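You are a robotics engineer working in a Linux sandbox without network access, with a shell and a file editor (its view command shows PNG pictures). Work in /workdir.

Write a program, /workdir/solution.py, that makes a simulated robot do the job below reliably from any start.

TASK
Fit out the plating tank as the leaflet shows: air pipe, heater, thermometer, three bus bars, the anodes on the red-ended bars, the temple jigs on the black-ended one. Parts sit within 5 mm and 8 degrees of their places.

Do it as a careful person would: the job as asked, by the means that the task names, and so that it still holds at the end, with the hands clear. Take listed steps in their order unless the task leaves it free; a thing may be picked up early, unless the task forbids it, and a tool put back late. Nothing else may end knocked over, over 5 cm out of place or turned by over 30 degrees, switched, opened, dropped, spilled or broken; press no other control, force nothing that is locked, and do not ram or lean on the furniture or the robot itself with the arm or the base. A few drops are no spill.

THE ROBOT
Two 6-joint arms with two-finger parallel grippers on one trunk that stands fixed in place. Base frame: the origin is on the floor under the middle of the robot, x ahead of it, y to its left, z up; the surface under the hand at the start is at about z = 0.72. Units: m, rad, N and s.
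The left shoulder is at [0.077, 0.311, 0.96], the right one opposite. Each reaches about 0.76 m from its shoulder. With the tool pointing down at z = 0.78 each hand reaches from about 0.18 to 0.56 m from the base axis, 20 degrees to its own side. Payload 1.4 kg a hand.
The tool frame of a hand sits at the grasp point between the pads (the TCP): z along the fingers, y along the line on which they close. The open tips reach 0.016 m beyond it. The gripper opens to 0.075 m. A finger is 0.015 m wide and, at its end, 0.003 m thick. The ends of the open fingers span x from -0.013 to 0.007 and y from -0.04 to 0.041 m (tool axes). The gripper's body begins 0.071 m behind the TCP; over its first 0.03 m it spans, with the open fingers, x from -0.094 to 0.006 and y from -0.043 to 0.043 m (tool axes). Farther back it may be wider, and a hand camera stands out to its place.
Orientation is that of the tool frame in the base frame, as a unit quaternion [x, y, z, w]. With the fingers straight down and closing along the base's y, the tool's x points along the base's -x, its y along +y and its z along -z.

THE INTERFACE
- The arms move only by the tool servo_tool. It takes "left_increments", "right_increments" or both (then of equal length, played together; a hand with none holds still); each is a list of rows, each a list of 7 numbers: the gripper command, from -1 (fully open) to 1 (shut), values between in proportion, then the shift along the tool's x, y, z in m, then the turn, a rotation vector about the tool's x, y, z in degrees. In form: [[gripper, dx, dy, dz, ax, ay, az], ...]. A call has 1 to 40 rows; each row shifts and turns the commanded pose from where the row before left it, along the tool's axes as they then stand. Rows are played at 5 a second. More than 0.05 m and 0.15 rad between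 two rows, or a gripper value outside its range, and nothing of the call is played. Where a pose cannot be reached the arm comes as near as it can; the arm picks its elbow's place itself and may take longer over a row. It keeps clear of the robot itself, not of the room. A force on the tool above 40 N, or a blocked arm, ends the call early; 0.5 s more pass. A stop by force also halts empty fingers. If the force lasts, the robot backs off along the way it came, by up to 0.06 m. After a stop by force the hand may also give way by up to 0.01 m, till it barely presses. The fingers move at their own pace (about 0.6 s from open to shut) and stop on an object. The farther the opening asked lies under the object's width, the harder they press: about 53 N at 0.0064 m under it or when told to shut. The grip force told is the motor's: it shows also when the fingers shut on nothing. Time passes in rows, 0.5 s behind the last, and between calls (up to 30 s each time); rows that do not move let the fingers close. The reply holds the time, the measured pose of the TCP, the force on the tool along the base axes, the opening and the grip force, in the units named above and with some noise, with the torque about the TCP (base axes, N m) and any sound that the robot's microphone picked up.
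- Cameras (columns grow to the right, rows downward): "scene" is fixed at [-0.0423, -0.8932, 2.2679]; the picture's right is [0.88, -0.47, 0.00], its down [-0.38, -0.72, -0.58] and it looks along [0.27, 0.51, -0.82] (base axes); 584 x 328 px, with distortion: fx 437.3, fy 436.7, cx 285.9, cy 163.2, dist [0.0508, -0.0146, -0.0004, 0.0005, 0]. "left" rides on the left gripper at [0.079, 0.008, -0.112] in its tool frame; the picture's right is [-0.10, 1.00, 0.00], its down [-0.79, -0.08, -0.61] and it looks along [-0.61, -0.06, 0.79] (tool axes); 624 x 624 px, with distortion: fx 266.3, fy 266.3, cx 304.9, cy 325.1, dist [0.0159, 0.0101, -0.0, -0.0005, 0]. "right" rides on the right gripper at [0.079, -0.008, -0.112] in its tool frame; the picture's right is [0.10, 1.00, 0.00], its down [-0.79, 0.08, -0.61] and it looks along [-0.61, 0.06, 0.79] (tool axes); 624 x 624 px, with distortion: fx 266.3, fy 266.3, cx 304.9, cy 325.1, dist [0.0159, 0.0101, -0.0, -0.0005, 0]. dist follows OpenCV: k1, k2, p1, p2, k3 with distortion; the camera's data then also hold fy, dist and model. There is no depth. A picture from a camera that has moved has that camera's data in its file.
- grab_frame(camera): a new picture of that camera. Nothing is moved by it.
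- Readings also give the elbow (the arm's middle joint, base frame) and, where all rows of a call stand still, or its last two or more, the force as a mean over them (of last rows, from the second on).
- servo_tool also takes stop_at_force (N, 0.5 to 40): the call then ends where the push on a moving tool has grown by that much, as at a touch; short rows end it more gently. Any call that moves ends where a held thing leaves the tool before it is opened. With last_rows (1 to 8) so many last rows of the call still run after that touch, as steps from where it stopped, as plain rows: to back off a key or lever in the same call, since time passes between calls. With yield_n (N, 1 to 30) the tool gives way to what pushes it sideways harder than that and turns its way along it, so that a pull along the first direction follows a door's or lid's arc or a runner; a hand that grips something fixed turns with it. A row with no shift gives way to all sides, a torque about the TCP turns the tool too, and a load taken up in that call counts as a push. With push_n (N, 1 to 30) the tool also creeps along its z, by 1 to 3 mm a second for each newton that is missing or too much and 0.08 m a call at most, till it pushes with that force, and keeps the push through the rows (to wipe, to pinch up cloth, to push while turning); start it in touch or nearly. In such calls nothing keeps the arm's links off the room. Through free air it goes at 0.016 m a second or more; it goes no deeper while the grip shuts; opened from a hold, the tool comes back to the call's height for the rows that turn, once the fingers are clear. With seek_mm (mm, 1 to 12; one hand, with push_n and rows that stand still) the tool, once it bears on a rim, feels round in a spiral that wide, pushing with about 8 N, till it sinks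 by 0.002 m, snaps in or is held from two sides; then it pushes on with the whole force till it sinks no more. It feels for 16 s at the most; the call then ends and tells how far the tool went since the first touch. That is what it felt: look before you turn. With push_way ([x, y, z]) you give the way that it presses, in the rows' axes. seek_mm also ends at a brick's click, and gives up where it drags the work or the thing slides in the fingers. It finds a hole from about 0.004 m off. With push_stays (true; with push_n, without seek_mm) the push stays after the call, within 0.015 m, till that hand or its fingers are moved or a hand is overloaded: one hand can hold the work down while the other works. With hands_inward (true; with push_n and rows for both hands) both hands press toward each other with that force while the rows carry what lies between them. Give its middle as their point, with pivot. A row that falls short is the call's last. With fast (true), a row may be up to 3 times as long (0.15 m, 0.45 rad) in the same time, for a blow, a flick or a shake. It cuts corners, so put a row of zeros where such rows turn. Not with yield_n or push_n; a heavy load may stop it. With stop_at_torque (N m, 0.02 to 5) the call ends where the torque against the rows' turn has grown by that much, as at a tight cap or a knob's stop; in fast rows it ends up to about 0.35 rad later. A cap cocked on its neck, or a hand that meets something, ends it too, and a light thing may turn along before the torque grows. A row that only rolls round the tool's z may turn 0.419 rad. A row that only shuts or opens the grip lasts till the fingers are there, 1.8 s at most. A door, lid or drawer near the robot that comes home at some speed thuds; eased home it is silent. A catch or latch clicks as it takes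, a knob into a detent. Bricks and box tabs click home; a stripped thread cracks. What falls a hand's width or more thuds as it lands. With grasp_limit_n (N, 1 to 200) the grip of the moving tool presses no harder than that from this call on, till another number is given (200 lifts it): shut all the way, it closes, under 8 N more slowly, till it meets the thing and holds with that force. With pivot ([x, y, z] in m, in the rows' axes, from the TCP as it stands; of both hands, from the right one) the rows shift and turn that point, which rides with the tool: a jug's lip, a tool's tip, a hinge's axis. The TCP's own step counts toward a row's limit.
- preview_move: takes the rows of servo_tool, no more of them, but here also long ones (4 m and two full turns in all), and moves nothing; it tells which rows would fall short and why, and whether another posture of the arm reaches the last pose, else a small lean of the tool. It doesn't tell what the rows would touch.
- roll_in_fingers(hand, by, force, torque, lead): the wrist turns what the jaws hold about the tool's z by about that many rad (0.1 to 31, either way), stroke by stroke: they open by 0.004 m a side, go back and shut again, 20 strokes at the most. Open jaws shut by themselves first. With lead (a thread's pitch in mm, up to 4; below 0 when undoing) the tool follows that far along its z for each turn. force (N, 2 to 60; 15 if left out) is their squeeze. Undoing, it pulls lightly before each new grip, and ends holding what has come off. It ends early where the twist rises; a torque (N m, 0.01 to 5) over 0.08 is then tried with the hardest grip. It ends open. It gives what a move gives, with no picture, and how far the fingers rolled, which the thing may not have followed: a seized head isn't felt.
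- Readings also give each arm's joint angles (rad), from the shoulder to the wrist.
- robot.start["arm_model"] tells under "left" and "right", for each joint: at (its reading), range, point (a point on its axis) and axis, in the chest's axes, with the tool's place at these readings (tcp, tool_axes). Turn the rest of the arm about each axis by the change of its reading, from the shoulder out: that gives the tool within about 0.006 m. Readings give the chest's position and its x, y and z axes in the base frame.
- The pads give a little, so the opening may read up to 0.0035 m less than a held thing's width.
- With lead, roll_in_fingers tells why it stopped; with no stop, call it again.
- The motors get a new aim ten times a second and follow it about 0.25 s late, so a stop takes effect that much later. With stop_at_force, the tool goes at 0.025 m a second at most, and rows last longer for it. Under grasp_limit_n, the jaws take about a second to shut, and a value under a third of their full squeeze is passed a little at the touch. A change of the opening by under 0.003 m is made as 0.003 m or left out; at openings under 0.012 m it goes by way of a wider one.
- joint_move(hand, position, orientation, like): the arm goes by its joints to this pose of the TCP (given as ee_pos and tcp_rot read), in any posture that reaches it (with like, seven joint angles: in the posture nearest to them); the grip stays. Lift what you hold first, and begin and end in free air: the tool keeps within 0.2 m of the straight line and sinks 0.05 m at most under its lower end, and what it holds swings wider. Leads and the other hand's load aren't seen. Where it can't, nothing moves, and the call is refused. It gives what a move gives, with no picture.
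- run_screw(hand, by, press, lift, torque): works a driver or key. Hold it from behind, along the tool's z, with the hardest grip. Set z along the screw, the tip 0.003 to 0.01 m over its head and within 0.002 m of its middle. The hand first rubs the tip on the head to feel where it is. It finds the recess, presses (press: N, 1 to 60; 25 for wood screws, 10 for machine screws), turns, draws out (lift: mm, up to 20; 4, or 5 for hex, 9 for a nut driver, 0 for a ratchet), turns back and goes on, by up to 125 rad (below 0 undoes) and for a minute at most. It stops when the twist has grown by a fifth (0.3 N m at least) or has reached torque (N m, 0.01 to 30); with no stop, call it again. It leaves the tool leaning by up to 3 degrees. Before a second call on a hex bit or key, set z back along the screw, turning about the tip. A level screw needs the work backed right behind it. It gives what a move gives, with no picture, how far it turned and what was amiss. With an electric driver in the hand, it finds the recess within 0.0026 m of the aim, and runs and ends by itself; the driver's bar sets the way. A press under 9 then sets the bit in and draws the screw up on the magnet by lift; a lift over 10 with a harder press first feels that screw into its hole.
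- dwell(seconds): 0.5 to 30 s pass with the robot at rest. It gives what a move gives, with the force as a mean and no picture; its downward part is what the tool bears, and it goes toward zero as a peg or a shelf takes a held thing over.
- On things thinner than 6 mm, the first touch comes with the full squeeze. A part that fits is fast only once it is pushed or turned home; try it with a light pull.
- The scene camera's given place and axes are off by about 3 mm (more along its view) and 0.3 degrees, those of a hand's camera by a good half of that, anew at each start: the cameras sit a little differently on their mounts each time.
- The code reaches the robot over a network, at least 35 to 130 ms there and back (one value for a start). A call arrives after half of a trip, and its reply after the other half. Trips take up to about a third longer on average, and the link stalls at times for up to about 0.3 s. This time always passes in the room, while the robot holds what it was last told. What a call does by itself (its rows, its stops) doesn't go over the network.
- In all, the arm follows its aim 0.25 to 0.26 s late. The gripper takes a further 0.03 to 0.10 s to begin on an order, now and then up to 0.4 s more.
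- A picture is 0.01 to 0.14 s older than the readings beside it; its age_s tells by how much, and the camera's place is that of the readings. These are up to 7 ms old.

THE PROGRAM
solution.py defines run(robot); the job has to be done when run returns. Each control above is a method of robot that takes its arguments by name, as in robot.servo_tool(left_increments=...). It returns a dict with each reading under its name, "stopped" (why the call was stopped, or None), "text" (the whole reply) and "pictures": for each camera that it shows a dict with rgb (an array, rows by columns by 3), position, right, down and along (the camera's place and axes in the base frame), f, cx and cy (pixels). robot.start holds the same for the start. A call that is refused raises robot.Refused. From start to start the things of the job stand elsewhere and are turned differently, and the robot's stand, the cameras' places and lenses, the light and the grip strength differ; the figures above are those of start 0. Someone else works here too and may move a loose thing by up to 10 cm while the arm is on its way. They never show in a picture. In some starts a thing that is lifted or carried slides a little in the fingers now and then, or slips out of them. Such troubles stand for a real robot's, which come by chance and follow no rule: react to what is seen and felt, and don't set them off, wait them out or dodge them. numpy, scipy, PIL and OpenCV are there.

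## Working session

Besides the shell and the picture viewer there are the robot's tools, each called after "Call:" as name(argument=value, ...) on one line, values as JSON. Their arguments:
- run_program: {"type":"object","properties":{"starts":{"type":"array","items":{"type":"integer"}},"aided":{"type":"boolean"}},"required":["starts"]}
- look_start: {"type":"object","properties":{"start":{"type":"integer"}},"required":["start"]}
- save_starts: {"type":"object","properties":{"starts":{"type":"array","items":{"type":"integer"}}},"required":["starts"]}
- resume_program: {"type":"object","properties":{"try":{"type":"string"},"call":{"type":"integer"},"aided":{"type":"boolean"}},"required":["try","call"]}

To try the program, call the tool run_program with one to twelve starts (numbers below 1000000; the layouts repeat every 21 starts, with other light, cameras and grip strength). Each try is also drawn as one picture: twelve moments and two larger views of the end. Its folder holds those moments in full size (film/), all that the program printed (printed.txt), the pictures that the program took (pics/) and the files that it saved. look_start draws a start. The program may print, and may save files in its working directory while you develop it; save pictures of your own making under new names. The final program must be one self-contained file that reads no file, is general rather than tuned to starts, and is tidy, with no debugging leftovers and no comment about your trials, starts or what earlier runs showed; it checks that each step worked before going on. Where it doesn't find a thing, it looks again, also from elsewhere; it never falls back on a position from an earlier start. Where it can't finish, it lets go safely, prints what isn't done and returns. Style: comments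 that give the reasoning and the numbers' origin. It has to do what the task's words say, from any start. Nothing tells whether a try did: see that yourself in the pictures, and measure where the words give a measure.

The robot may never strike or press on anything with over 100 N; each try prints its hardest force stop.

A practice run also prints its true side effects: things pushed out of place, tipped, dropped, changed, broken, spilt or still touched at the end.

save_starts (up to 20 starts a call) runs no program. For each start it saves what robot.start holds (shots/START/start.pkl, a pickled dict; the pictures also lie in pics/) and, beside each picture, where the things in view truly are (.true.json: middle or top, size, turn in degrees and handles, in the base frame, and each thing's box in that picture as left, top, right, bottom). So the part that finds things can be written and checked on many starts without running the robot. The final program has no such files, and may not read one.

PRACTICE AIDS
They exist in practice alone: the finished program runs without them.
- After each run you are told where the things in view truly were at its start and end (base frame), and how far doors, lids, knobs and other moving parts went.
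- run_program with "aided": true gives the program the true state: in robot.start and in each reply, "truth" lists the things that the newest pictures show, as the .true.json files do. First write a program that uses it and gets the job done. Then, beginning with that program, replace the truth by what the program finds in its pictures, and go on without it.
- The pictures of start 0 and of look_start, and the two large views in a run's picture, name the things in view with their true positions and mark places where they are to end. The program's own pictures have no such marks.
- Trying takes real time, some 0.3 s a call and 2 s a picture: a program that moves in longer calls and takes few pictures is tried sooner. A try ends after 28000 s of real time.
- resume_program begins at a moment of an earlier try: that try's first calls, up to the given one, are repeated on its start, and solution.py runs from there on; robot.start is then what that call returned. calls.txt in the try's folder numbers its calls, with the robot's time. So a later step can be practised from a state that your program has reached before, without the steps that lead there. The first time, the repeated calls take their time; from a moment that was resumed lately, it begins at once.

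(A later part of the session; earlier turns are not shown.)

View /workdir/v/scenes_a.png

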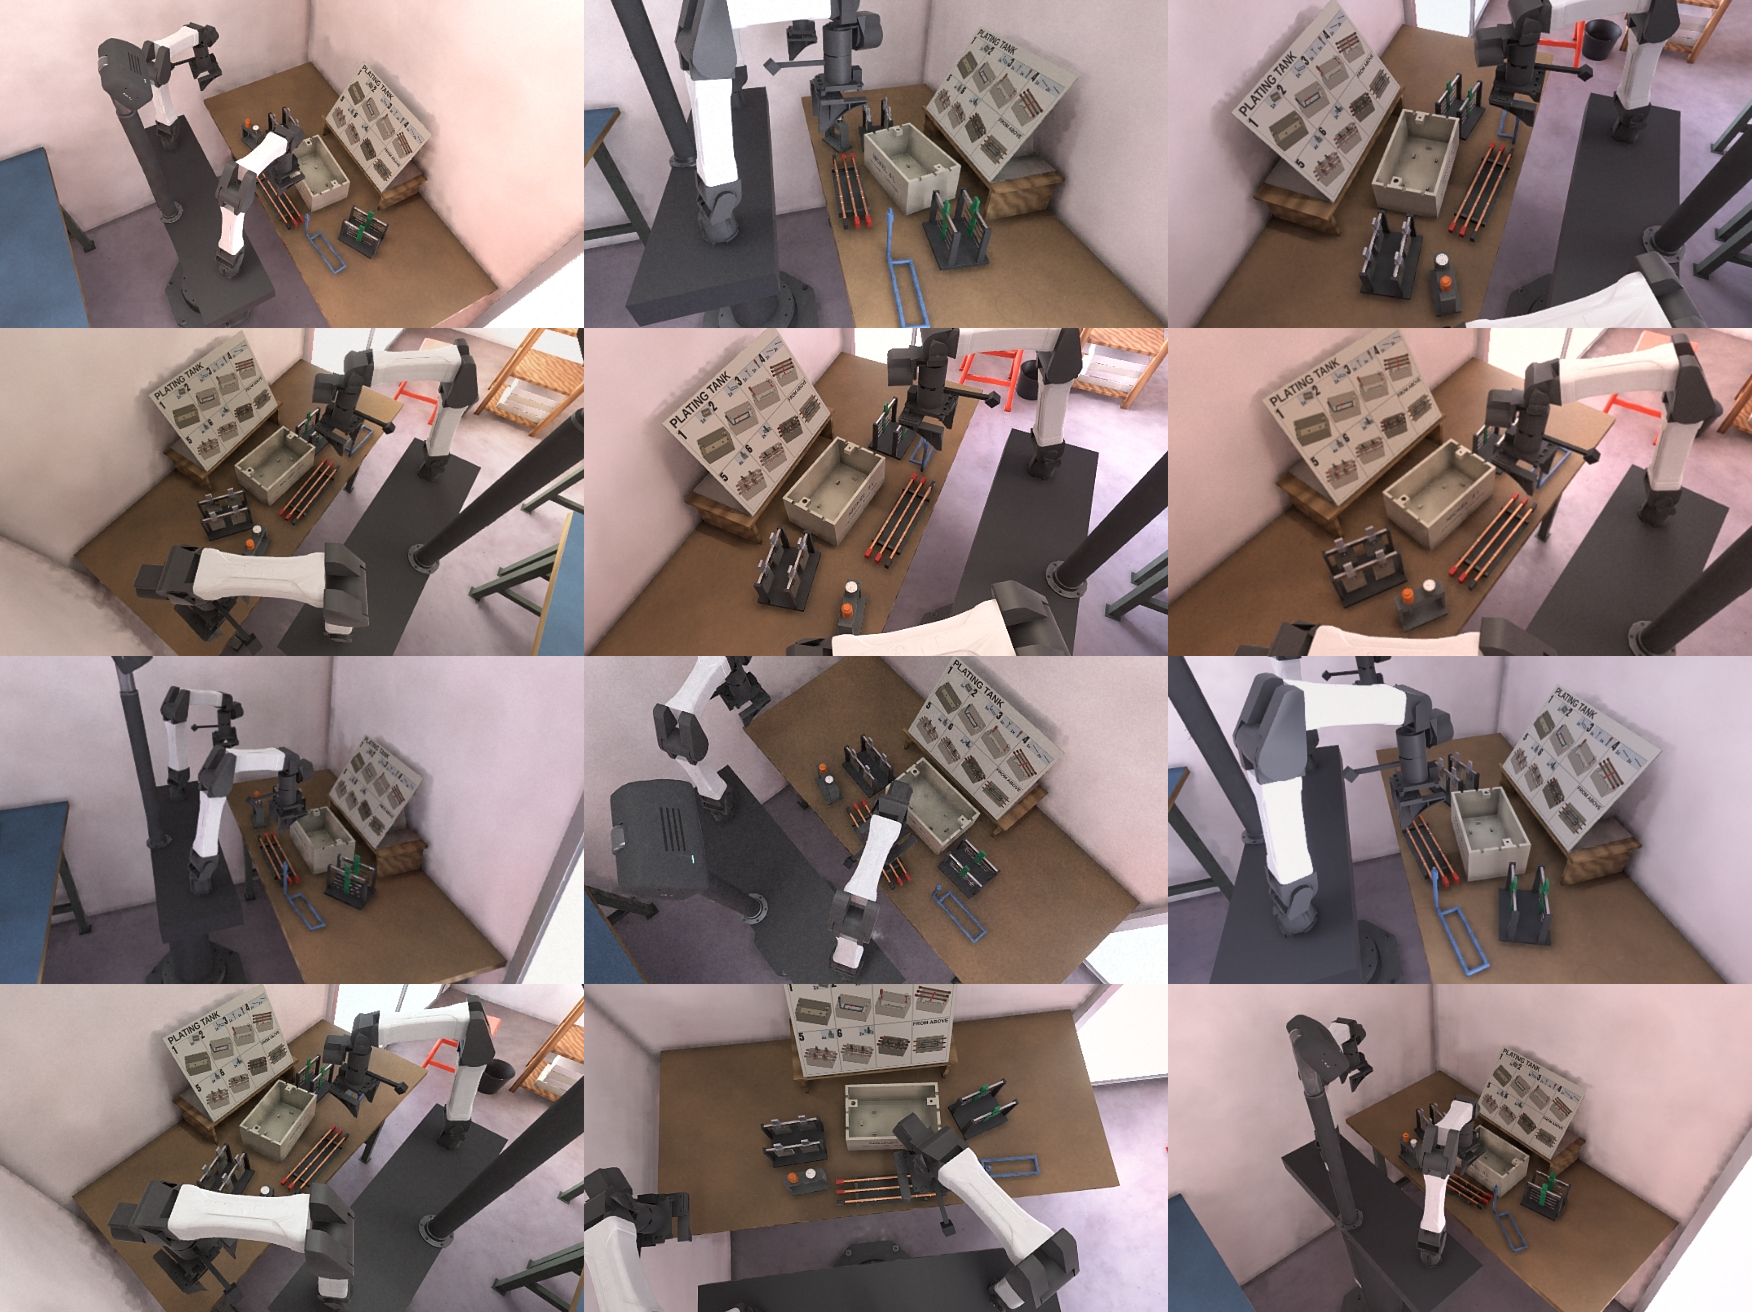

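View /workdir/v/scenes_b.png

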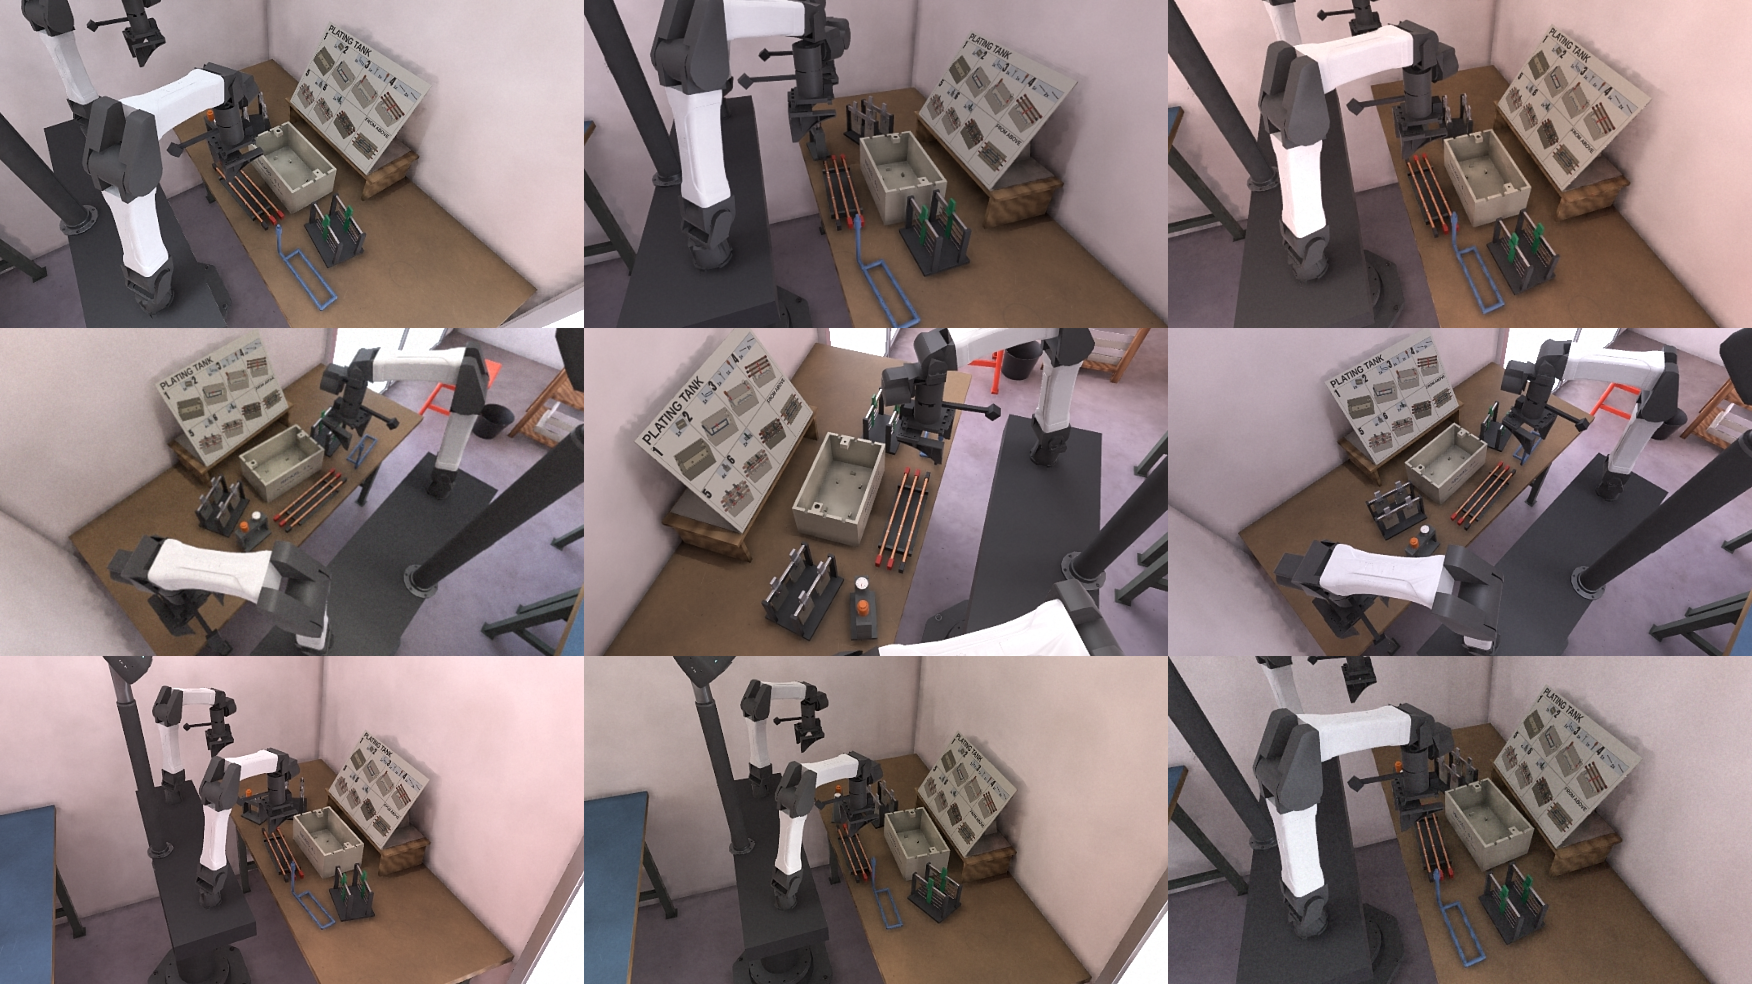

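```bash
cd /workdir; cat > dev/listing2.py <<'E'
import json,pickle,numpy as np
for s in range(21):
    th={}
    for c in ['scene','left','right']:
        for x in json.load(open(f'shots/{s}/pics/000_{c}.true.json'))['things']:
            th.setdefault(x['name'],{})[tuple(x['centre'])]=x
    o=f'{s:2d} '
    for n in ['plating tank','air pipe','bar rest','heater holder','anode stand','jig stand']:
        if n in th:
            x=list(th[n].values())[0]; o+=f"{n[:4]} {x['centre'][0]:.3f} {x['centre'][1]:.3f} {x['yaw']:4.0f} | "
        else: o+=n[:4]+' ---                | '
    print(o, sorted(set(th)-set(['plating tank','air pipe','bar rest','heater holder','anode stand','jig stand','rod heater','stem thermometer','red-ended bus bar','black-ended bus bar','nickel anode','temple jig'])))
    if s==1: print(json.load(open(f'shots/{s}/pics/000_right.true.json')))
E
python3 dev/listing2.py; grep -e '---' v/listing.txt
```

```text
 0 plat 0.540 -0.045  -92 | air  0.418 -0.337  -85 | bar  0.362 -0.046  -88 | heat 0.399 0.252  -73 | anod ---                | jig  0.571 -0.359  -62 |  []
 1 plat 0.555 -0.078  -79 | air  0.423 -0.434  -98 | bar  0.372 -0.085  -94 | heat 0.383 0.182  -67 | anod 0.529 0.177  -98 | jig  ---                |  []
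{'time_s': 0.0, 'things': [{'name': 'plating tank', 'centre': [0.555, -0.078, 0.779], 'size': [0.266, 0.166, 0.118], 'yaw': -79.0, 'tilt': 0, 'foot_top_z': [0.72, 0.838], 'box': [257, 308, 434, 423]}, {'name': 'air pipe', 'centre': [0.423, -0.434, 0.797], 'size': [0.201, 0.061, 0.155], 'yaw': -98.0, 'tilt': 0, 'foot_top_z': [0.719, 0.874], 'box': [64, 230, 200, 316]}, {'name': 'rod heater', 'centre': [0.373, 0.205, 0.799], 'size': [0.024, 0.024, 0.122], 'yaw': -67.0, 'tilt': 0, 'foot_top_z': [0.738, 0.86], 'box': [523, 284, 600, 334]}, {'name': 'stem thermometer', 'centre': [0.392, 0.159, 0.795], 'size': [0.027, 0.027, 0.114], 'yaw': -67.0, 'tilt': 0, 'foot_top_z': [0.738, 0.852], 'box': [492, 293, 554, 341]}, {'name': 'red-ended bus bar', 'centre': [0.372, -0.085, 0.74], 'size': [0.32, 0.012, 0.02], 'yaw': -94.0, 'tilt': 0, 'foot_top_z': [0.73, 0.75], 'box': [255, 239, 452, 289]}, {'name': 'black-ended bus bar', 'centre': [0.342, -0.083, 0.74], 'size': [0.32, 0.012, 0.02], 'yaw': -94.0, 'tilt': 0, 'foot_top_z': [0.73, 0.75], 'box': [256, 219, 462, 273]}, {'name': 'red-ended bus bar', 'centre': [0.402, -0.088, 0.74], 'size': [0.32, 0.012, 0.02], 'yaw': -94.0, 'tilt': 0, 'foot_top_z': [0.73, 0.75], 'box': [252, 258, 442, 305]}, {'name': 'nickel anode', 'centre': [0.499, 0.218, 0.805], 'size': [0.05, 0.019, 0.122], 'yaw': -98.0, 'tilt': 4, 'foot_top_z': [0.744, 0.867], 'box': [482, 345, 547, 402]}, {'name': 'nickel anode', 'centre': [0.489, 0.145, 0.805], 'size': [0.05, 0.019, 0.122], 'yaw': -98.0, 'tilt': 4, 'foot_top_z': [0.744, 0.867], 'box': [449, 338, 505, 392]}, {'name': 'nickel anode', 'centre': [0.569, 0.209, 0.805], 'size': [0.05, 0.019, 0.122], 'yaw': -98.0, 'tilt': 4, 'foot_top_z': [0.744, 0.867], 'box': [461, 372, 515, 427]}, {'name': 'nickel anode', 'centre':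 [0.559, 0.136, 0.805], 'size': [0.05, 0.019, 0.122], 'yaw': -98.0, 'tilt': 4, 'foot_top_z': [0.744, 0.867]}, {'name': 'temple jig', 'centre': [0.547, -0.343, 0.805], 'size': [0.104, 0.016, 0.122], 'yaw': -96.0, 'tilt': 1, 'foot_top_z': [0.744, 0.866]}, {'name': 'temple jig', 'centre': [0.617, -0.35, 0.805], 'size': [0.104, 0.016, 0.122], 'yaw': -96.0, 'tilt': 1, 'foot_top_z': [0.744, 0.866]}, {'name': 'bar rest', 'centre': [0.372, -0.085, 0.729], 'size': [0.208, 0.088, 0.018], 'yaw': -94.0, 'tilt': 0, 'foot_top_z': [0.72, 0.738], 'box': [286, 220, 428, 300]}, {'name': 'heater holder', 'centre': [0.383, 0.182, 0.772], 'size': [0.11, 0.06, 0.104], 'yaw': -67.0, 'tilt': 0, 'foot_top_z': [0.72, 0.824], 'box': [468, 261, 599, 335]}, {'name': 'anode stand', 'centre': [0.529, 0.177, 0.78], 'size': [0.164, 0.12, 0.12], 'yaw': -98.0, 'tilt': 0, 'foot_top_z': [0.72, 0.84], 'box': [427, 318, 558, 419]}]}
 2 plat 0.568 -0.096  -85 | air  0.369 -0.376  -85 | bar  0.380 -0.095  -95 | heat 0.390 0.206  -61 | anod ---                | jig  0.530 -0.337  -99 |  []
 3 plat 0.543 -0.065  -96 | air  0.363 -0.406  -94 | bar  0.383 -0.074  -90 | heat 0.402 0.235  -78 | anod ---                | jig  0.521 -0.300  -94 |  []
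 4 plat 0.566 -0.066  -97 | air  0.395 -0.367  -91 | bar  0.367 -0.078  -94 | heat 0.379 0.235  -75 | anod ---                | jig  0.508 -0.369  -94 |  []
 5 plat 0.551 -0.099  -95 | air  0.375 -0.407  -93 | bar  0.360 -0.088  -91 | heat 0.393 0.183 -120 | anod ---                | jig  0.539 -0.363  -86 |  []
 6 plat 0.567 -0.068  -89 | air  0.387 -0.360  -81 | bar  0.380 -0.081  -90 | heat 0.386 0.217  -95 | anod ---                | jig  0.574 -0.335  -53 |  []
 7 plat 0.593 -0.086  -90 | air  0.430 -0.398  -91 | bar  0.383 -0.060 -101 | heat 0.388 0.206 -104 | anod ---                | jig  0.546 -0.318  -89 |  []
 8 plat 0.553 -0.085  -97 | air  0.385 -0.349  -83 | bar  0.373 -0.056  -82 | heat 0.362 0.214  -82 | anod ---                | jig  0.553 -0.349 -112 |  []
 9 plat 0.569 -0.057  -79 | air  0.456 -0.430  -76 | bar  0.374 -0.038  -87 | heat 0.372 0.237  -69 | anod ---                | jig  0.609 -0.316  -88 |  []
10 plat 0.567 -0.101  -95 | air  0.387 -0.423  -92 | bar  0.363 -0.074  -92 | heat 0.408 0.166  -86 | anod ---                | jig  0.565 -0.376  -72 |  []
11 plat 0.566 -0.080  -87 | air  0.405 -0.338 -114 | bar  0.397 -0.052  -82 | heat 0.360 0.183  -89 | anod ---                | jig  0.595 -0.351  -77 |  []
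12 plat 0.553 -0.079  -89 | air  0.400 -0.391  -87 | bar  0.392 -0.061  -84 | heat 0.416 0.203  -83 | anod ---                | jig  0.531 -0.349  -98 |  []
13 plat 0.539 -0.075  -93 | air  0.386 -0.382  -82 | bar  0.373 -0.037  -95 | heat 0.351 0.204  -87 | anod 0.548 0.229  -68 | jig  ---                |  []
14 plat 0.544 -0.105  -90 | air  0.419 -0.367  -87 | bar  0.377 -0.082  -88 | heat 0.411 0.217  -66 | anod ---                | jig  0.541 -0.373  -86 |  []
15 plat 0.551 -0.090  -99 | air  0.382 -0.385  -82 | bar  0.378 -0.064  -93 | heat 0.427 0.184  -93 | anod ---                | jig  0.526 -0.341  -82 |  []
16 plat 0.541 -0.099  -88 | air  0.354 -0.392  -86 | bar  0.362 -0.090  -88 | heat 0.382 0.196  -68 | anod ---                | jig  0.508 -0.377  -92 |  []
17 plat 0.559 -0.074  -88 | air  0.405 -0.389  -81 | bar  0.380 -0.090  -84 | heat 0.386 0.219  -83 | anod ---                | jig  0.548 -0.354  -73 |  []
18 plat 0.572 -0.093  -88 | air  0.397 -0.337  -82 | bar  0.400 -0.044  -94 | heat 0.383 0.233  -59 | anod ---                | jig  0.532 -0.373 -101 |  []
19 plat 0.590 -0.093  -92 | air  0.396 -0.305  -93 | bar  0.364 -0.027  -91 | heat 0.369 0.229 -109 | anod ---                | jig  0.563 -0.344  -66 |  []
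20 plat 0.580 -0.070  -83 | air  0.386 -0.354  -86 | bar  0.398 -0.048  -95 | heat 0.368 0.205  -81 | anod ---                | jig  0.536 -0.358  -83 |  []
--- 0 [0.2612, 0.4624, 0.9732] [0.3053, -0.1357, 0.975] [0.0001, 0.0, 0.9598] [-0.0423 -0.8932  2.2679] (328, 584, 3) 437.3 (624, 624, 3) 266.3
--- 1 [0.2705, 0.4463, 0.9732] [0.2908, -0.1692, 1.0297] [0.0002, -0.0001, 0.9601] [ 0.229  -0.8659  1.4004] (328, 584, 3) 347.2 (624, 624, 3) 266.3
--- 2 [0.2704, 0.4449, 0.9988] [0.294, -0.1589, 1.0114] [-0.0, -0.0001, 0.9601] [0.2612 0.5186 1.6918] (328, 584, 3) 408.4 (624, 624, 3) 266.3
--- 3 [0.2628, 0.4542, 1.0098] [0.3077, -0.1295, 1.0091] [-0.0001, 0.0, 0.9601] [0.1145 0.4629 1.6919] (328, 584, 3) 290.0 (624, 624, 3) 266.3
--- 4 [0.2662, 0.4534, 0.9736] [0.311, -0.1441, 1.0247] [0.0001, 0.0, 0.9599] [0.2108 0.5111 1.6829] (328, 584, 3) 388.0 (624, 624, 3) 266.3
--- 5 [0.274, 0.442, 0.9734] [0.3023, -0.141, 0.9752] [0.0001, -0.0001, 0.9601] [0.1038 0.4412 1.6844] (328, 584, 3) 413.5 (624, 624, 3) 266.3
--- 6 [0.2645, 0.4581, 0.9729] [0.3445, -0.1959, 0.9746] [-0.0002, 0.0003, 0.96] [-0.0147 -1.3793  1.8051] (328, 584, 3) 437.3 (624, 624, 3) 266.3
--- 7 [0.2692, 0.4497, 1.0199] [0.3101, -0.1269, 1.0052] [-0.0002, -0.0002, 0.9601] [ 0.0939 -0.3512  2.1487] (328, 584, 3) 437.3 (624, 624, 3) 266.3
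--- 8 [0.2686, 0.4519, 0.9737] [0.2957, -0.1565, 0.9747] [-0.0, -0.0001, 0.9599] [ 0.2486 -0.7442  1.4533] (328, 584, 3) 328.3 (624, 624, 3) 266.3
--- 9 [0.2605, 0.465, 1.0184] [0.3028, -0.141, 0.9746] [-0.0, -0.0001, 0.9602] [0.0594 0.4848 1.6735] (328, 584, 3) 308.4 (624, 624, 3) 266.3
--- 10 [0.2719, 0.4411, 0.9724] [0.3059, -0.1335, 0.9749] [0.0001, -0.0002, 0.96] [0.202  0.01   1.8604] (328, 584, 3) 381.8 (624, 624, 3) 266.3
--- 11 [0.2672, 0.452, 1.0264] [0.3098, -0.1305, 0.9751] [-0.0001, 0.0, 0.9599] [-0.394  -0.8971  2.0952] (328, 584, 3) 437.3 (624, 624, 3) 266.3
--- 12 [0.2699, 0.4512, 1.0012] [0.3095, -0.1322, 0.9754] [-0.0001, -0.0001, 0.96] [ 0.1665 -0.6573  1.5851] (328, 584, 3) 315.1 (624, 624, 3) 266.3
--- 13 [0.313, 0.119, 0.9749] [0.2612, -0.0854, 0.9948] [-0.0001, 0.0, 0.96] [ 0.2086 -0.8195  1.4093] (328, 584, 3) 346.0 (624, 624, 3) 266.3
--- 14 [0.2738, 0.4443, 0.9735] [0.3064, -0.1325, 1.0073] [0.0001, 0.0, 0.9601] [ 0.2384 -0.7117  1.5163] (328, 584, 3) 323.9 (624, 624, 3) 266.3
--- 15 [0.2684, 0.449, 0.9732] [0.3401, -0.2012, 0.9749] [-0.0, 0.0, 0.9601] [0.0505 0.4234 1.6714] (328, 584, 3) 298.4 (624, 624, 3) 266.3
--- 16 [0.2727, 0.442, 1.0049] [0.3025, -0.1433, 0.9748] [-0.0001, -0.0, 0.9597] [0.2557 0.5131 1.6961] (328, 584, 3) 419.9 (624, 624, 3) 266.3
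--- 17 [0.2695, 0.452, 0.9733] [0.2861, -0.1725, 1.0293] [-0.0001, -0.0001, 0.9601] [0.0464 0.4186 1.6819] (328, 584, 3) 299.8 (624, 624, 3) 266.3
--- 18 [0.2672, 0.4513, 0.9728] [0.3049, -0.1376, 0.9748] [-0.0, -0.0, 0.96] [-0.0853 -1.269   1.8882] (328, 584, 3) 437.3 (624, 624, 3) 266.3
--- 19 [0.2631, 0.4512, 0.9715] [0.3049, -0.1358, 0.975] [-0.0, -0.0, 0.9601] [ 0.027  -1.2305  1.9425] (328, 584, 3) 437.3 (624, 624, 3) 266.3
--- 20 [0.266, 0.4517, 1.0228] [0.3011, -0.1445, 0.9748] [-0.0, 0.0, 0.9599] [ 0.2498 -0.7071  1.5234] (328, 584, 3) 316.5 (624, 624, 3) 266.3
```

Call:
look_start(start=16)

```text
clock: 0.0
left_ee_pos: [0.2727, 0.442, 1.0049]
left_tcp_rot: [-0.004, 1.0, 0.004, -0.003]
left_wrist_force: [2.0, 0.3, 0.9]
left_torque: [0.02, -0.02, 0.02]
left_grip_width: 0.0749
left_grasp_force: 0.0
left_joint angles: [-0.503, 0.086, 0.0, 1.639, 1.419, 1.581, -0.494]
left_elbow: [0.0971, 0.32, 1.2229]
right_ee_pos: [0.3025, -0.1433, 0.9748]
right_tcp_rot: [-0.004, 1.0, 0.001, 0.003]
right_wrist_force: [-0.1, 0.0, -0.3]
right_torque: [0.0, -0.03, 0.0]
right_grip_width: 0.0749
right_grasp_force: 0.0
right_joint angles: [0.503, 0.202, 0.0, 1.621, 1.312, 1.571, 0.492]
right_elbow: [0.1241, -0.265, 1.2189]
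chest position: [-0.0001, -0.0, 0.9597]
chest axes: [[1.0, -0.0004, 0.0], [0.0004, 1.0, 0.0], [0.0, 0.0, 1.0]]
pictures: runs/003_start16/pics/000_scene.png, runs/003_start16/pics/000_right.png, runs/003_start16/pics/000_left.png
```

View /workdir/runs/003_start16/pics/000_scene.png

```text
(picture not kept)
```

```bash
cd /workdir; ls -R runs | head; python3 -c "
import cv2
for s in [16,2]:
    im=cv2.imread(f'shots/{s}/pics/000_scene.png')
    cv2.imwrite(f'v/sc{s}.png',cv2.resize(im,None,fx=3,fy=3,interpolation=cv2.INTER_CUBIC))
"
```

```text
runs:
003_start16

runs/003_start16:
pics

runs/003_start16/pics:
000_left.json
000_left.png
000_right.json
```

View /workdir/v/sc16.png

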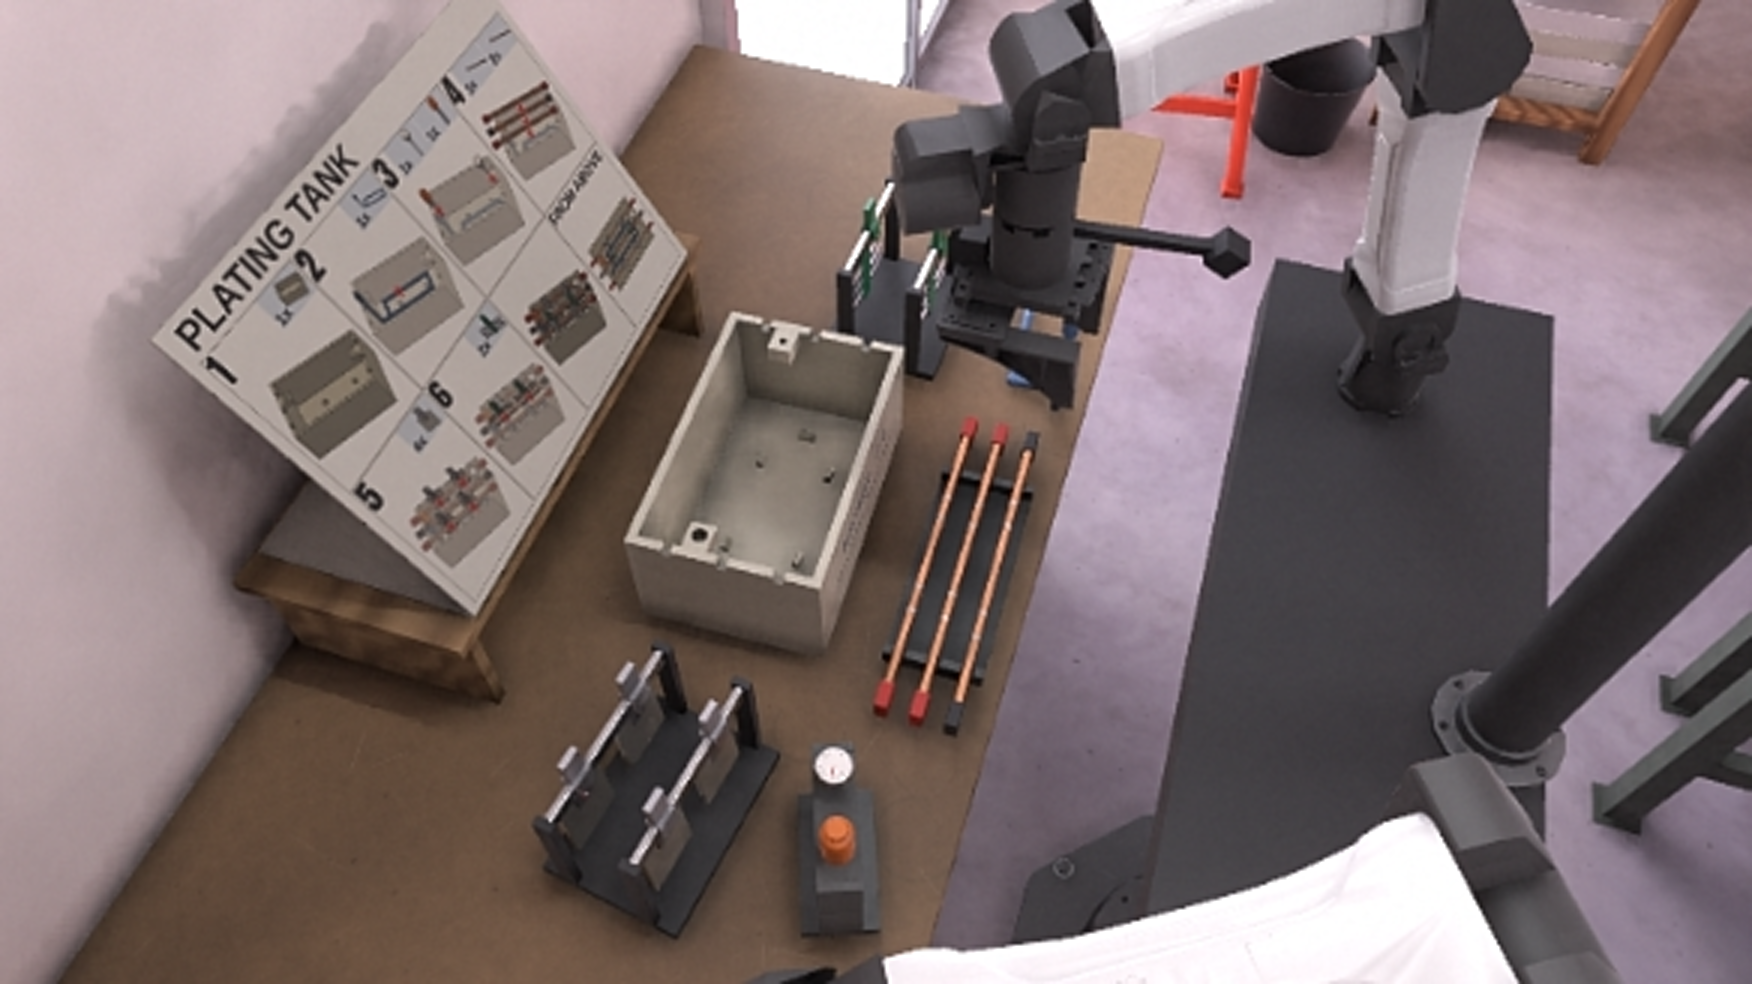

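```bash
cd /workdir; cat > dev/kin.py <<'E'
import numpy as np
from scipy.spatial.transform import Rotation as Rot
def rv(v): return Rot.from_rotvec(v).as_matrix()
def Rx(d): return rv([np.radians(d),0,0])
def Ry(d): return rv([0,np.radians(d),0])
def Rz(d): return rv([0,0,np.radians(d)])
DOWN=np.diag([-1.,1,-1])
def T(R=np.eye(3),p=(0,0,0)):
    M=np.eye(4);M[:3,:3]=R;M[:3,3]=p;return M
J=[0,1,3,4,5,6]
class Kin:
    def __init__(s,start,side):
        m=start['arm_model'][side]
        C=np.array(start['chest axes']).T; c=np.array(start['chest position'])
        s.q0=np.array(m['at'])[J]; s.rng=np.array(m['range'])[J]
        s.pt=np.array(m['point'])[J]@C.T+c
        ax=np.array(m['axis'])[J]@C.T; s.ax=ax/np.linalg.norm(ax,axis=1)[:,None]
        R=C@np.array(m['tool_axes']).T
        u,_,vt=np.linalg.svd(R)
        s.T0=T(u@vt,C@np.array(m['tcp'])+c)
    def fk(s,q,full=False):
        M=np.eye(4);P=[];A=[]
        for i in range(6):
            P.append(M[:3,:3]@s.pt[i]+M[:3,3]);A.append(M[:3,:3]@s.ax[i])
            a=s.ax[i];t=q[i]-s.q0[i];K=np.array([[0,-a[2],a[1]],[a[2],0,-a[0]],[-a[1],a[0],0]])
            R=np.eye(3)+np.sin(t)*K+(1-np.cos(t))*K@K
            M=M@T(R,s.pt[i]-R@s.pt[i])
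        M=M@s.T0
        return (M,np.array(P),np.array(A)) if full else M
    def ik(s,G,q=None,it=60):
        q=s.q0.copy() if q is None else np.array(q,float)
        for _ in range(it):
            M,P,A=s.fk(q,True)
            e=np.r_[G[:3,3]-M[:3,3],0.2*Rot.from_matrix(G[:3,:3]@M[:3,:3].T).as_rotvec()]
            if np.linalg.norm(e)<1e-5:break
            Jm=np.vstack([np.cross(A,M[:3,3]-P).T,0.2*A.T])
            d=np.linalg.solve(Jm.T@Jm+1e-4*np.eye(6),Jm.T@e)
            d*=min(1,0.4/np.abs(d).max())
            q=np.clip(q+d,s.rng[:,0],s.rng[:,1])
        return q,np.linalg.norm(e)
def tool(p,tilt=0,az=0,roll=0):
    "tool leaning by tilt (fingers point toward azimuth az), then turned by roll about vertical first"
    return T(Rz(az)@Ry(-tilt)@Rz(-az)@Rz(roll)@DOWN,p)
E
cat > dev/t1.py <<'E'
import pickle,sys;sys.path.insert(0,'dev')
from kin import *
np.set_printoptions(precision=3,suppress=True,linewidth=160)
st=pickle.load(open('shots/0/start.pkl','rb'))
for side in ['left','right']:
    k=Kin(st,side)
    M,P,A=k.fk(np.zeros(6),True);print(side,'zero\n',M,'\n',P,'\n',A)
    for p in [(0.37,-0.07,0.74),(0.5,-0.07,0.86),(0.56,-0.07,0.86),(0.62,-0.07,0.86),(0.62,-0.03,0.90),(0.62,-0.12,0.90),(0.6,0.04,0.96),(0.6,0.24,0.9),(0.6,-0.35,0.9)]:
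        o=[]
        for tilt in range(0,91,10):
            q,e=k.ik(tool(p,tilt))
            o.append('%5.2f'%q[2] if e<1e-3 else '  -  ')
        print(p,' '.join(o))
E
python3 dev/t1.py
```

```text
left zero
 [[ 1.    -0.    -0.     0.064]
 [-0.    -0.    -1.     0.134]
 [ 0.     1.    -0.     1.543]
 [ 0.     0.     0.     1.   ]] 
 [[ 0.06   0.3    0.919]
 [ 0.08   0.3    0.96 ]
 [ 0.08   0.3    1.224]
 [ 0.02   0.3    1.469]
 [-0.019  0.3    1.543]
 [ 0.02   0.265  1.543]] 
 [[ 0.  0. -1.]
 [ 0.  1.  0.]
 [ 0.  1. -0.]
 [ 0.  1. -0.]
 [-1.  0. -0.]
 [ 0.  1.  0.]]
(0.37, -0.07, 0.74)  0.85  1.15  1.36  1.54  1.68  1.79  1.88  1.95  1.97   -  
(0.5, -0.07, 0.86)   -     -     -    0.55  1.01  1.29  1.49  1.65  1.76  1.78
(0.56, -0.07, 0.86)   -     -     -     -     -    0.93  1.21  1.41  1.53  1.56
(0.62, -0.07, 0.86)   -     -     -     -     -     -    0.77  1.06  1.22  1.27
(0.62, -0.03, 0.9)   -     -     -     -     -    0.47  1.00  1.26  1.41  1.48
(0.62, -0.12, 0.9)   -     -     -     -     -     -     -    0.49  0.86  0.98
(0.6, 0.04, 0.96)   -     -     -     -    0.24  1.01  1.33  1.56  1.72  1.82
(0.6, 0.24, 0.9)   -     -    0.36  1.06  1.41  1.67  1.88  2.05  2.16  2.21
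(0.6, -0.35, 0.9)   -     -     -     -     -     -     -     -     -     -  
right zero
 [[ 1.    -0.     0.     0.064]
 [-0.    -0.     1.    -0.134]
 [-0.    -1.    -0.     1.543]
 [ 0.     0.     0.     1.   ]] 
 [[ 0.06  -0.3    0.919]
 [ 0.08  -0.3    0.96 ]
 [ 0.08  -0.3    1.224]
 [ 0.02  -0.3    1.469]
 [-0.02  -0.3    1.543]
 [ 0.02  -0.265  1.543]] 
 [[ 0.  0.  1.]
 [ 0.  1.  0.]
 [ 0.  1.  0.]
 [ 0.  1. -0.]
 [ 1. -0. -0.]
 [ 0.  1. -0.]]
(0.37, -0.07, 0.74)  1.59  1.79  1.97  2.13  2.27  2.39  2.47  2.51   -     -  
(0.5, -0.07, 0.86)   -    0.75  1.16  1.45  1.68  1.88  2.05  2.18  2.27  2.28
(0.56, -0.07, 0.86)   -     -    0.46  1.05  1.37  1.61  1.80  1.95  2.04  2.06
(0.62, -0.07, 0.86)   -     -     -     -    0.91  1.26  1.50  1.67  1.77  1.80
(0.62, -0.03, 0.9)   -     -     -     -    0.24  1.00  1.30  1.51  1.64  1.71
(0.62, -0.12, 0.9)   -     -     -     -    1.01  1.34  1.59  1.77  1.89  1.95
(0.6, 0.04, 0.96)   -     -     -     -     -     -    0.90  1.21  1.41  1.52
(0.6, 0.24, 0.9)   -     -     -     -     -     -     -     -     -     -  
(0.6, -0.35, 0.9)   -     -    0.40  1.07  1.41  1.68  1.89  2.05  2.16  2.22
```

```bash
cd /workdir; cat > dev/explore1.py <<'E'
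import pickle,time
def run(robot):
    np.set_printoptions(precision=4,suppress=True,linewidth=160)
    log=[]
    K={s:Kin(robot.start,s) for s in ['left','right']}
    print(robot.start.keys()); print([a for a in dir(robot) if not a.startswith('_')])
    print(robot.start.get('truth'))
    def go(side,G,tag):
        q,e=K[side].ik(G)
        if e>1e-3: print(tag,'no ik',e); return
        try:
            r=robot.joint_move(hand=side,position=G[:3,3].tolist(),orientation=Rot.from_matrix(G[:3,:3]).as_quat().tolist())
        except robot.Refused as x:
            print(tag,'refused',x);return
        f=robot.grab_frame(camera=side)
        if not log: print(r['text']);print(r.keys());print(f['text']);print(f.keys())
        print(tag,side,G[:3,3],r[side+'_ee_pos'],r['stopped'],r['clock'])
        log.append((tag,side,G,r,f))
    R='right';L='left'
    go(R,tool((0.52,-0.10,1.08),25),'leaf0')
    go(R,tool((0.62,-0.10,1.05),45),'leaf1')
    go(R,tool((0.66,-0.20,1.02),50),'leaf2')
    go(R,tool((0.66,-0.04,1.02),60),'leaf3')
    go(R,tool((0.50,-0.09,0.97),10),'tank0')
    go(R,tool((0.50,-0.15,0.90),15),'tank1')
    go(R,tool((0.47,-0.02,0.90),20),'tank2')
    go(R,tool((0.40,-0.10,0.90),0),'tank3')
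    go(R,tool((0.40,-0.30,0.95),0),'pipe0')
    go(R,tool((0.50,-0.38,0.92),15),'jig0')
    go(R,tool((0.43,-0.38,0.93),40),'jig1')
    go(R,tool((0.3,-0.40,1.0),0),'park')
    go(L,tool((0.40,0.20,0.92),0),'heat0')
    go(L,tool((0.50,0.20,0.92),15),'an0')
    go(L,tool((0.48,0.20,0.93),40),'an1')
    go(L,tool((0.60,0.10,1.05),50),'leaf4')
    go(L,tool((0.66,0.04,1.0),60),'leaf5')
    r=robot.servo_tool(left_increments=[[-1,0,0,-0.02,0,0,0]]*3)
    print(r['text'],r['pictures'].keys())
    pickle.dump((robot.start,log),open('log.pkl','wb'))
E
cat dev/kin.py dev/explore1.py > solution.py
```

```text
(no output)
```

Call:
run_program(starts=[16], aided=true)

```text
start 16: the program ran to its end; ended at 19 s after 29 calls; force stops 0; side effects: none; picture: runs/004_start16/film.png
truly, at the start (base frame, m): plating tank middle [0.541, -0.099, 0.779], turned -88.0 degrees; air pipe middle [0.354, -0.392, 0.797], turned -86.0 degrees; rod heater middle [0.373, 0.219, 0.799], turned -68.0 degrees; stem thermometer middle [0.391, 0.172, 0.795], turned -68.0 degrees; red-ended bus bar middle [0.362, -0.09, 0.74], turned -88.0 degrees; black-ended bus bar middle [0.332, -0.091, 0.74], turned -88.0 degrees; red-ended bus bar middle [0.392, -0.089, 0.74], turned -88.0 degrees; nickel anode middle [0.496, 0.24, 0.805], turned -98.0 degrees; nickel anode middle [0.486, 0.167, 0.805], turned -98.0 degrees; nickel anode middle [0.566, 0.231, 0.805], turned -98.0 degrees; nickel anode middle [0.555, 0.157, 0.805], turned -98.0 degrees; temple jig middle [0.473, -0.376, 0.805], turned -92.0 degrees; temple jig middle [0.543, -0.378, 0.805], turned -92.0 degrees; bar rest middle [0.362, -0.09, 0.729], turned -88.0 degrees; heater holder middle [0.382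, 0.196, 0.772], turned -68.0 degrees; jig stand middle [0.508, -0.377, 0.78], turned -92.0 degrees
truly, at the end (base frame, m): plating tank middle [0.541, -0.099, 0.779], turned -88.0 degrees; air pipe middle [0.354, -0.392, 0.797], turned -86.0 degrees; rod heater middle [0.373, 0.219, 0.799], turned -68.0 degrees; stem thermometer middle [0.391, 0.172, 0.795], turned -68.0 degrees; red-ended bus bar middle [0.362, -0.09, 0.74], turned -88.0 degrees; black-ended bus bar middle [0.332, -0.091, 0.74], turned -88.0 degrees; red-ended bus bar middle [0.392, -0.089, 0.74], turned -88.0 degrees; nickel anode middle [0.496, 0.24, 0.805], turned -98.0 degrees; nickel anode middle [0.486, 0.167, 0.805], turned -98.0 degrees; nickel anode middle [0.566, 0.231, 0.805], turned -98.0 degrees; nickel anode middle [0.555, 0.157, 0.805], turned -98.0 degrees; temple jig middle [0.473, -0.376, 0.805], turned -92.0 degrees; temple jig middle [0.543, -0.378, 0.805], turned -92.0 degrees; plating tank leaflet middle [0.791, -0.07, 0.973], turned -90.0 degrees; jig stand middle [0.508, -0.377, 0.78], turned -92.0 degrees; anode stand middle [0.526, 0.199, 0.78], turned -98.0 degrees
ht_wrist_force: [-9.3, -2.4, -1.8]
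right_torque: [0.08, 0.11, 0.0]
right_grip_width: 0.0749
right_grasp_force: 0.0
right_joint angles: [0.197, 0.803, 0.0, 0.744, 0.752, 1.71, 0.147]
right_elbow: [0.266, -0.2591, 1.1431]
chest position: [-0.0001, -0.0, 0.9597]
chest axes: [[1.0, 0.0, 0.0], [0.0, 1.0, 0.0], [0.0, 0.0, 1.0]]
dict_keys(['stopped', 'text', 'clock', 'left_ee_pos', 'left_tcp_rot', 'left_wrist_force', 'left_torque', 'left_grip_width', 'left_grasp_force', 'left_joint angles', 'left_elbow', 'right_ee_pos', 'right_tcp_rot', 'right_wrist_force', 'right_torque', 'right_grip_width', 'right_grasp_force', 'right_joint angles', 'right_elbow', 'chest position', 'chest axes', 'truth', 'pictures'])
taken
dict_keys(['stopped', 'text', 'taken', 'truth', 'pictures'])
leaf2 right [ 0.66 -0.2   1.02] [0.655, -0.1985, 1.0175] None 1.4
leaf3 right [ 0.66 -0.04  1.02] [0.6552, -0.0353, 1.0168] None 2.5
tank0 no ik 0.01888900683221553
tank1 right [ 0.5  -0.15  0.9 ] [0.506, -0.1526, 0.8997] None 3.9
tank2 right [ 0.47 -0.02  0.9 ] [0.4678, -0.0179, 0.9011] None 5.1
tank3 right [ 0.4 -0.1  0.9] [0.4059, -0.1012, 0.8973] None 6.1
pipe0 right [ 0.4  -0.3   0.95] [0.4027, -0.2988, 0.9483] None 7.4
jig0 right [ 0.5  -0.38  0.92] [0.4923, -0.38, 0.9208] None 8.5
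jig1 right [ 0.43 -0.38  0.93] [0.4231, -0.3799, 0.9253] None 10.0
park right [ 0.3 -0.4  1. ] [0.314, -0.4018, 0.9979] None 11.3
heat0 left [0.4  0.2  0.92] [0.397, 0.2025, 0.9208] None 12.7
an0 left [0.5  0.2  0.92] [0.4945, 0.1982, 0.9208] None 13.8
an1 left [0.48 0.2  0.93] [0.4709, 0.2001, 0.9237] None 15.2
leaf4 left [0.6  0.1  1.05] [0.6041, 0.0961, 1.0574] None 16.9
leaf5 left [0.66 0.04 1.  ] [0.6518, 0.0402, 0.9931] None 18.0
clock: 19.3
left_ee_pos: [0.608, 0.04, 1.0228]
left_tcp_rot: [0.008, 0.871, 0.001, 0.492]
left_wrist_force: [1.5, -0.4, -1.9]
left_torque: [-0.01, 0.06, -0.1]
left_grip_width: 0.0749
left_grasp_force: 0.0
left_joint angles: [0.545, 0.696, 0.0, 1.011, 0.476, 2.025, 0.288]
left_elbow: [0.222, 0.202, 1.1619]
right_ee_pos: [0.3012, -0.3988, 1.0002]
right_tcp_rot: [0.004, 1.0, 0.004, 0.003]
right_wrist_force: [-1.4, 1.4, -1.3]
right_torque: [0.06, -0.02, -0.02]
right_grip_width: 0.0749
right_grasp_force: 0.0
right_joint angles: [-0.34, 0.112, 0.0, 1.627, 1.4, 1.56, -0.332]
right_elbow: [0.1061, -0.316, 1.2221]
left joints allow a turn about the tool's z of: [2.269, -1.745]
chest position: [-0.0001, -0.0, 0.9597]
chest axes: [[1.0, 0.0, 0.0], [0.0, 1.0, 0.0], [0.0, 0.0, 1.0]] dict_keys([])
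```

```bash
cd /workdir; ls runs/004_start16 runs/004_start16/pics; head -c 3000 runs/004_start16/printed.txt; cat runs/004_start16/calls.txt | head -8
cat > dev/zoom.py <<'E'
import sys,cv2,numpy as np
# usage: zoom.py out scale file[:x0,y0,x1,y1] ...  (optional cols=N)
out=sys.argv[1];sc=float(sys.argv[2]);ims=[];cols=None;gam=1
for a in sys.argv[3:]:
    if a.startswith('cols='): cols=int(a[5:]);continue
    if a.startswith('gam='): gam=float(a[4:]);continue
    f,_,b=a.partition(':');im=cv2.imread(f)
    if b:
        x0,y0,x1,y1=map(int,b.split(','));im=im[y0:y1,x0:x1]
    im=(255*(im/255.)**gam).astype(np.uint8)
    ims.append(cv2.resize(im,None,fx=sc,fy=sc,interpolation=cv2.INTER_CUBIC if sc>1 else cv2.INTER_AREA))
cols=cols or len(ims);h=max(i.shape[0] for i in ims);w=max(i.shape[1] for i in ims)
rows=-(-len(ims)//cols);O=np.zeros((h*rows,w*cols,3),np.uint8)
for k,i in enumerate(ims):O[k//cols*h:k//cols*h+i.shape[0],k%cols*w:k%cols*w+i.shape[1]]=i
cv2.imwrite(out,O)
E
```

```text
runs/004_start16:
calls.txt
film
film.png
log.pkl
pics
printed.txt
solution.py

runs/004_start16/pics:
000_left.json
000_left.png
000_right.json
000_right.png
000_scene.json
000_scene.png
002_right.json
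002_right.png
004_right.json
004_right.png
006_right.json
006_right.png
009_right.json
009_right.png
011_right.json
011_right.png
013_right.json
013_right.png
015_right.json
015_right.png
017_right.json
017_right.png
020_right.json
020_right.png
022_left.json
022_left.png
024_left.json
024_left.png
027_left.json
027_left.png
029_left.json
029_left.png
031_left.json
031_left.png
dict_keys(['stopped', 'text', 'clock', 'left_ee_pos', 'left_tcp_rot', 'left_wrist_force', 'left_torque', 'left_grip_width', 'left_grasp_force', 'left_joint angles', 'left_elbow', 'right_ee_pos', 'right_tcp_rot', 'right_wrist_force', 'right_torque', 'right_grip_width', 'right_grasp_force', 'right_joint angles', 'right_elbow', 'chest position', 'chest axes', 'truth', 'pictures', 'arm_model'])
['Refused', 'start']
[{'name': 'plating tank', 'centre': [0.541, -0.099, 0.779], 'size': [0.266, 0.166, 0.118], 'yaw': -88.0, 'tilt': 0, 'foot_top_z': [0.72, 0.838]}, {'name': 'air pipe', 'centre': [0.354, -0.392, 0.797], 'size': [0.201, 0.061, 0.155], 'yaw': -86.0, 'tilt': 0, 'foot_top_z': [0.719, 0.874]}, {'name': 'rod heater', 'centre': [0.373, 0.219, 0.799], 'size': [0.024, 0.024, 0.122], 'yaw': -68.0, 'tilt': 0, 'foot_top_z': [0.738, 0.86]}, {'name': 'stem thermometer', 'centre': [0.391, 0.172, 0.795], 'size': [0.027, 0.027, 0.114], 'yaw': -68.0, 'tilt': 0, 'foot_top_z': [0.738, 0.852]}, {'name': 'red-ended bus bar', 'centre': [0.362, -0.09, 0.74], 'size': [0.32, 0.012, 0.02], 'yaw': -88.0, 'tilt': 0, 'foot_top_z': [0.73, 0.75]}, {'name': 'black-ended bus bar', 'centre': [0.332, -0.091, 0.74], 'size': [0.32, 0.012, 0.02], 'yaw': -88.0, 'tilt': 0, 'foot_top_z': [0.73, 0.75]}, {'name': 'red-ended bus bar', 'centre': [0.392, -0.089, 0.74], 'size': [0.32, 0.012, 0.02], 'yaw': -88.0, 'tilt': 0, 'foot_top_z': [0.73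, 0.75]}, {'name': 'nickel anode', 'centre': [0.496, 0.24, 0.805], 'size': [0.05, 0.019, 0.122], 'yaw': -98.0, 'tilt': 4, 'foot_top_z': [0.744, 0.867]}, {'name': 'nickel anode', 'centre': [0.486, 0.167, 0.805], 'size': [0.05, 0.019, 0.122], 'yaw': -98.0, 'tilt': 4, 'foot_top_z': [0.744, 0.867]}, {'name': 'nickel anode', 'centre': [0.566, 0.231, 0.805], 'size': [0.05, 0.019, 0.122], 'yaw': -98.0, 'tilt': 4, 'foot_top_z': [0.744, 0.867]}, {'name': 'nickel anode', 'centre': [0.555, 0.157, 0.805], 'size': [0.05, 0.019, 0.122], 'yaw': -98.0, 'tilt': 4, 'foot_top_z': [0.744, 0.867]}, {'name': 'temple jig', 'centre': [0.473, -0.376, 0.805], 'size': [0.104, 0.016, 0.122], 'yaw': -92.0, 'tilt': 1, 'foot_top_z': [0.744, 0.866]}, {'name': 'temple jig', 'centre': [0.543, -0.378, 0.805], 'size': [0.104, 0.016, 0.122], 'yaw': -92.0, 'tilt': 1, 'foot_top_z': [0.744, 0.866]}, {'name': 'bar rest', 'centre': [0.362, -0.09, 0.729], 'size': [0.208, 0.088, 0.018], 'yaw': -88.0, 'tilt': 0, 'foot_top_z': [0.72, 0.738]}, {'name': 'heater holder', 'centre': [0.382, 0.196, 0.772], 'size': [0.11, 0.06, 0.104], 'yaw': -68.0, 'tilt': 0, 'foot_top_z': [0.72, 0.824]}, {'name': 'jig stand', 'centre': [0.508, -0.377, 0.78], 'size': [0.148, 0.12, 0.12], 'yaw': -92.0, 'tilt': 0, 'foot_top_z': [0.72, 0.84]}]
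leaf0 no ik 0.03165035694715221
leaf1 no ik 0.01492563401702077
clock: 1.4
left_ee_pos: [0.2725, 0.4422, 1.0049]
left_tcp_rot: [-0.004, 1.0, 0.004, -0.003]
left_wrist_force: [0.9, -0.1, 0.2]
left_torque: [-0.03, -0.06, 0.0]
left_grip_width: 0.0749
left_grasp_force: 0.0
left_joint an1 1.4 s joint_move
2 1.5 s grab_frame
3 2.5 s joint_move
4 2.6 s grab_frame
5 3.9 s joint_move
6 4.0 s grab_frame
7 5.1 s joint_move
8 5.2 s grab_frame
```

View /workdir/runs/004_start16/film.png

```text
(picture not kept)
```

```bash
cd /workdir; python3 -c "
import cv2,numpy as np
p='runs/004_start16/pics/'
ims=[cv2.resize(cv2.imread(p+n+'.png')[::-1,::-1],None,fx=1.45,fy=1.45,interpolation=cv2.INTER_CUBIC) for n in ['031_left','029_left','004_right','002_right']]
cv2.imwrite('v/a.png',np.vstack([np.hstack(ims[:2]),np.hstack(ims[2:])]))
"
```

```text
(no output)
```

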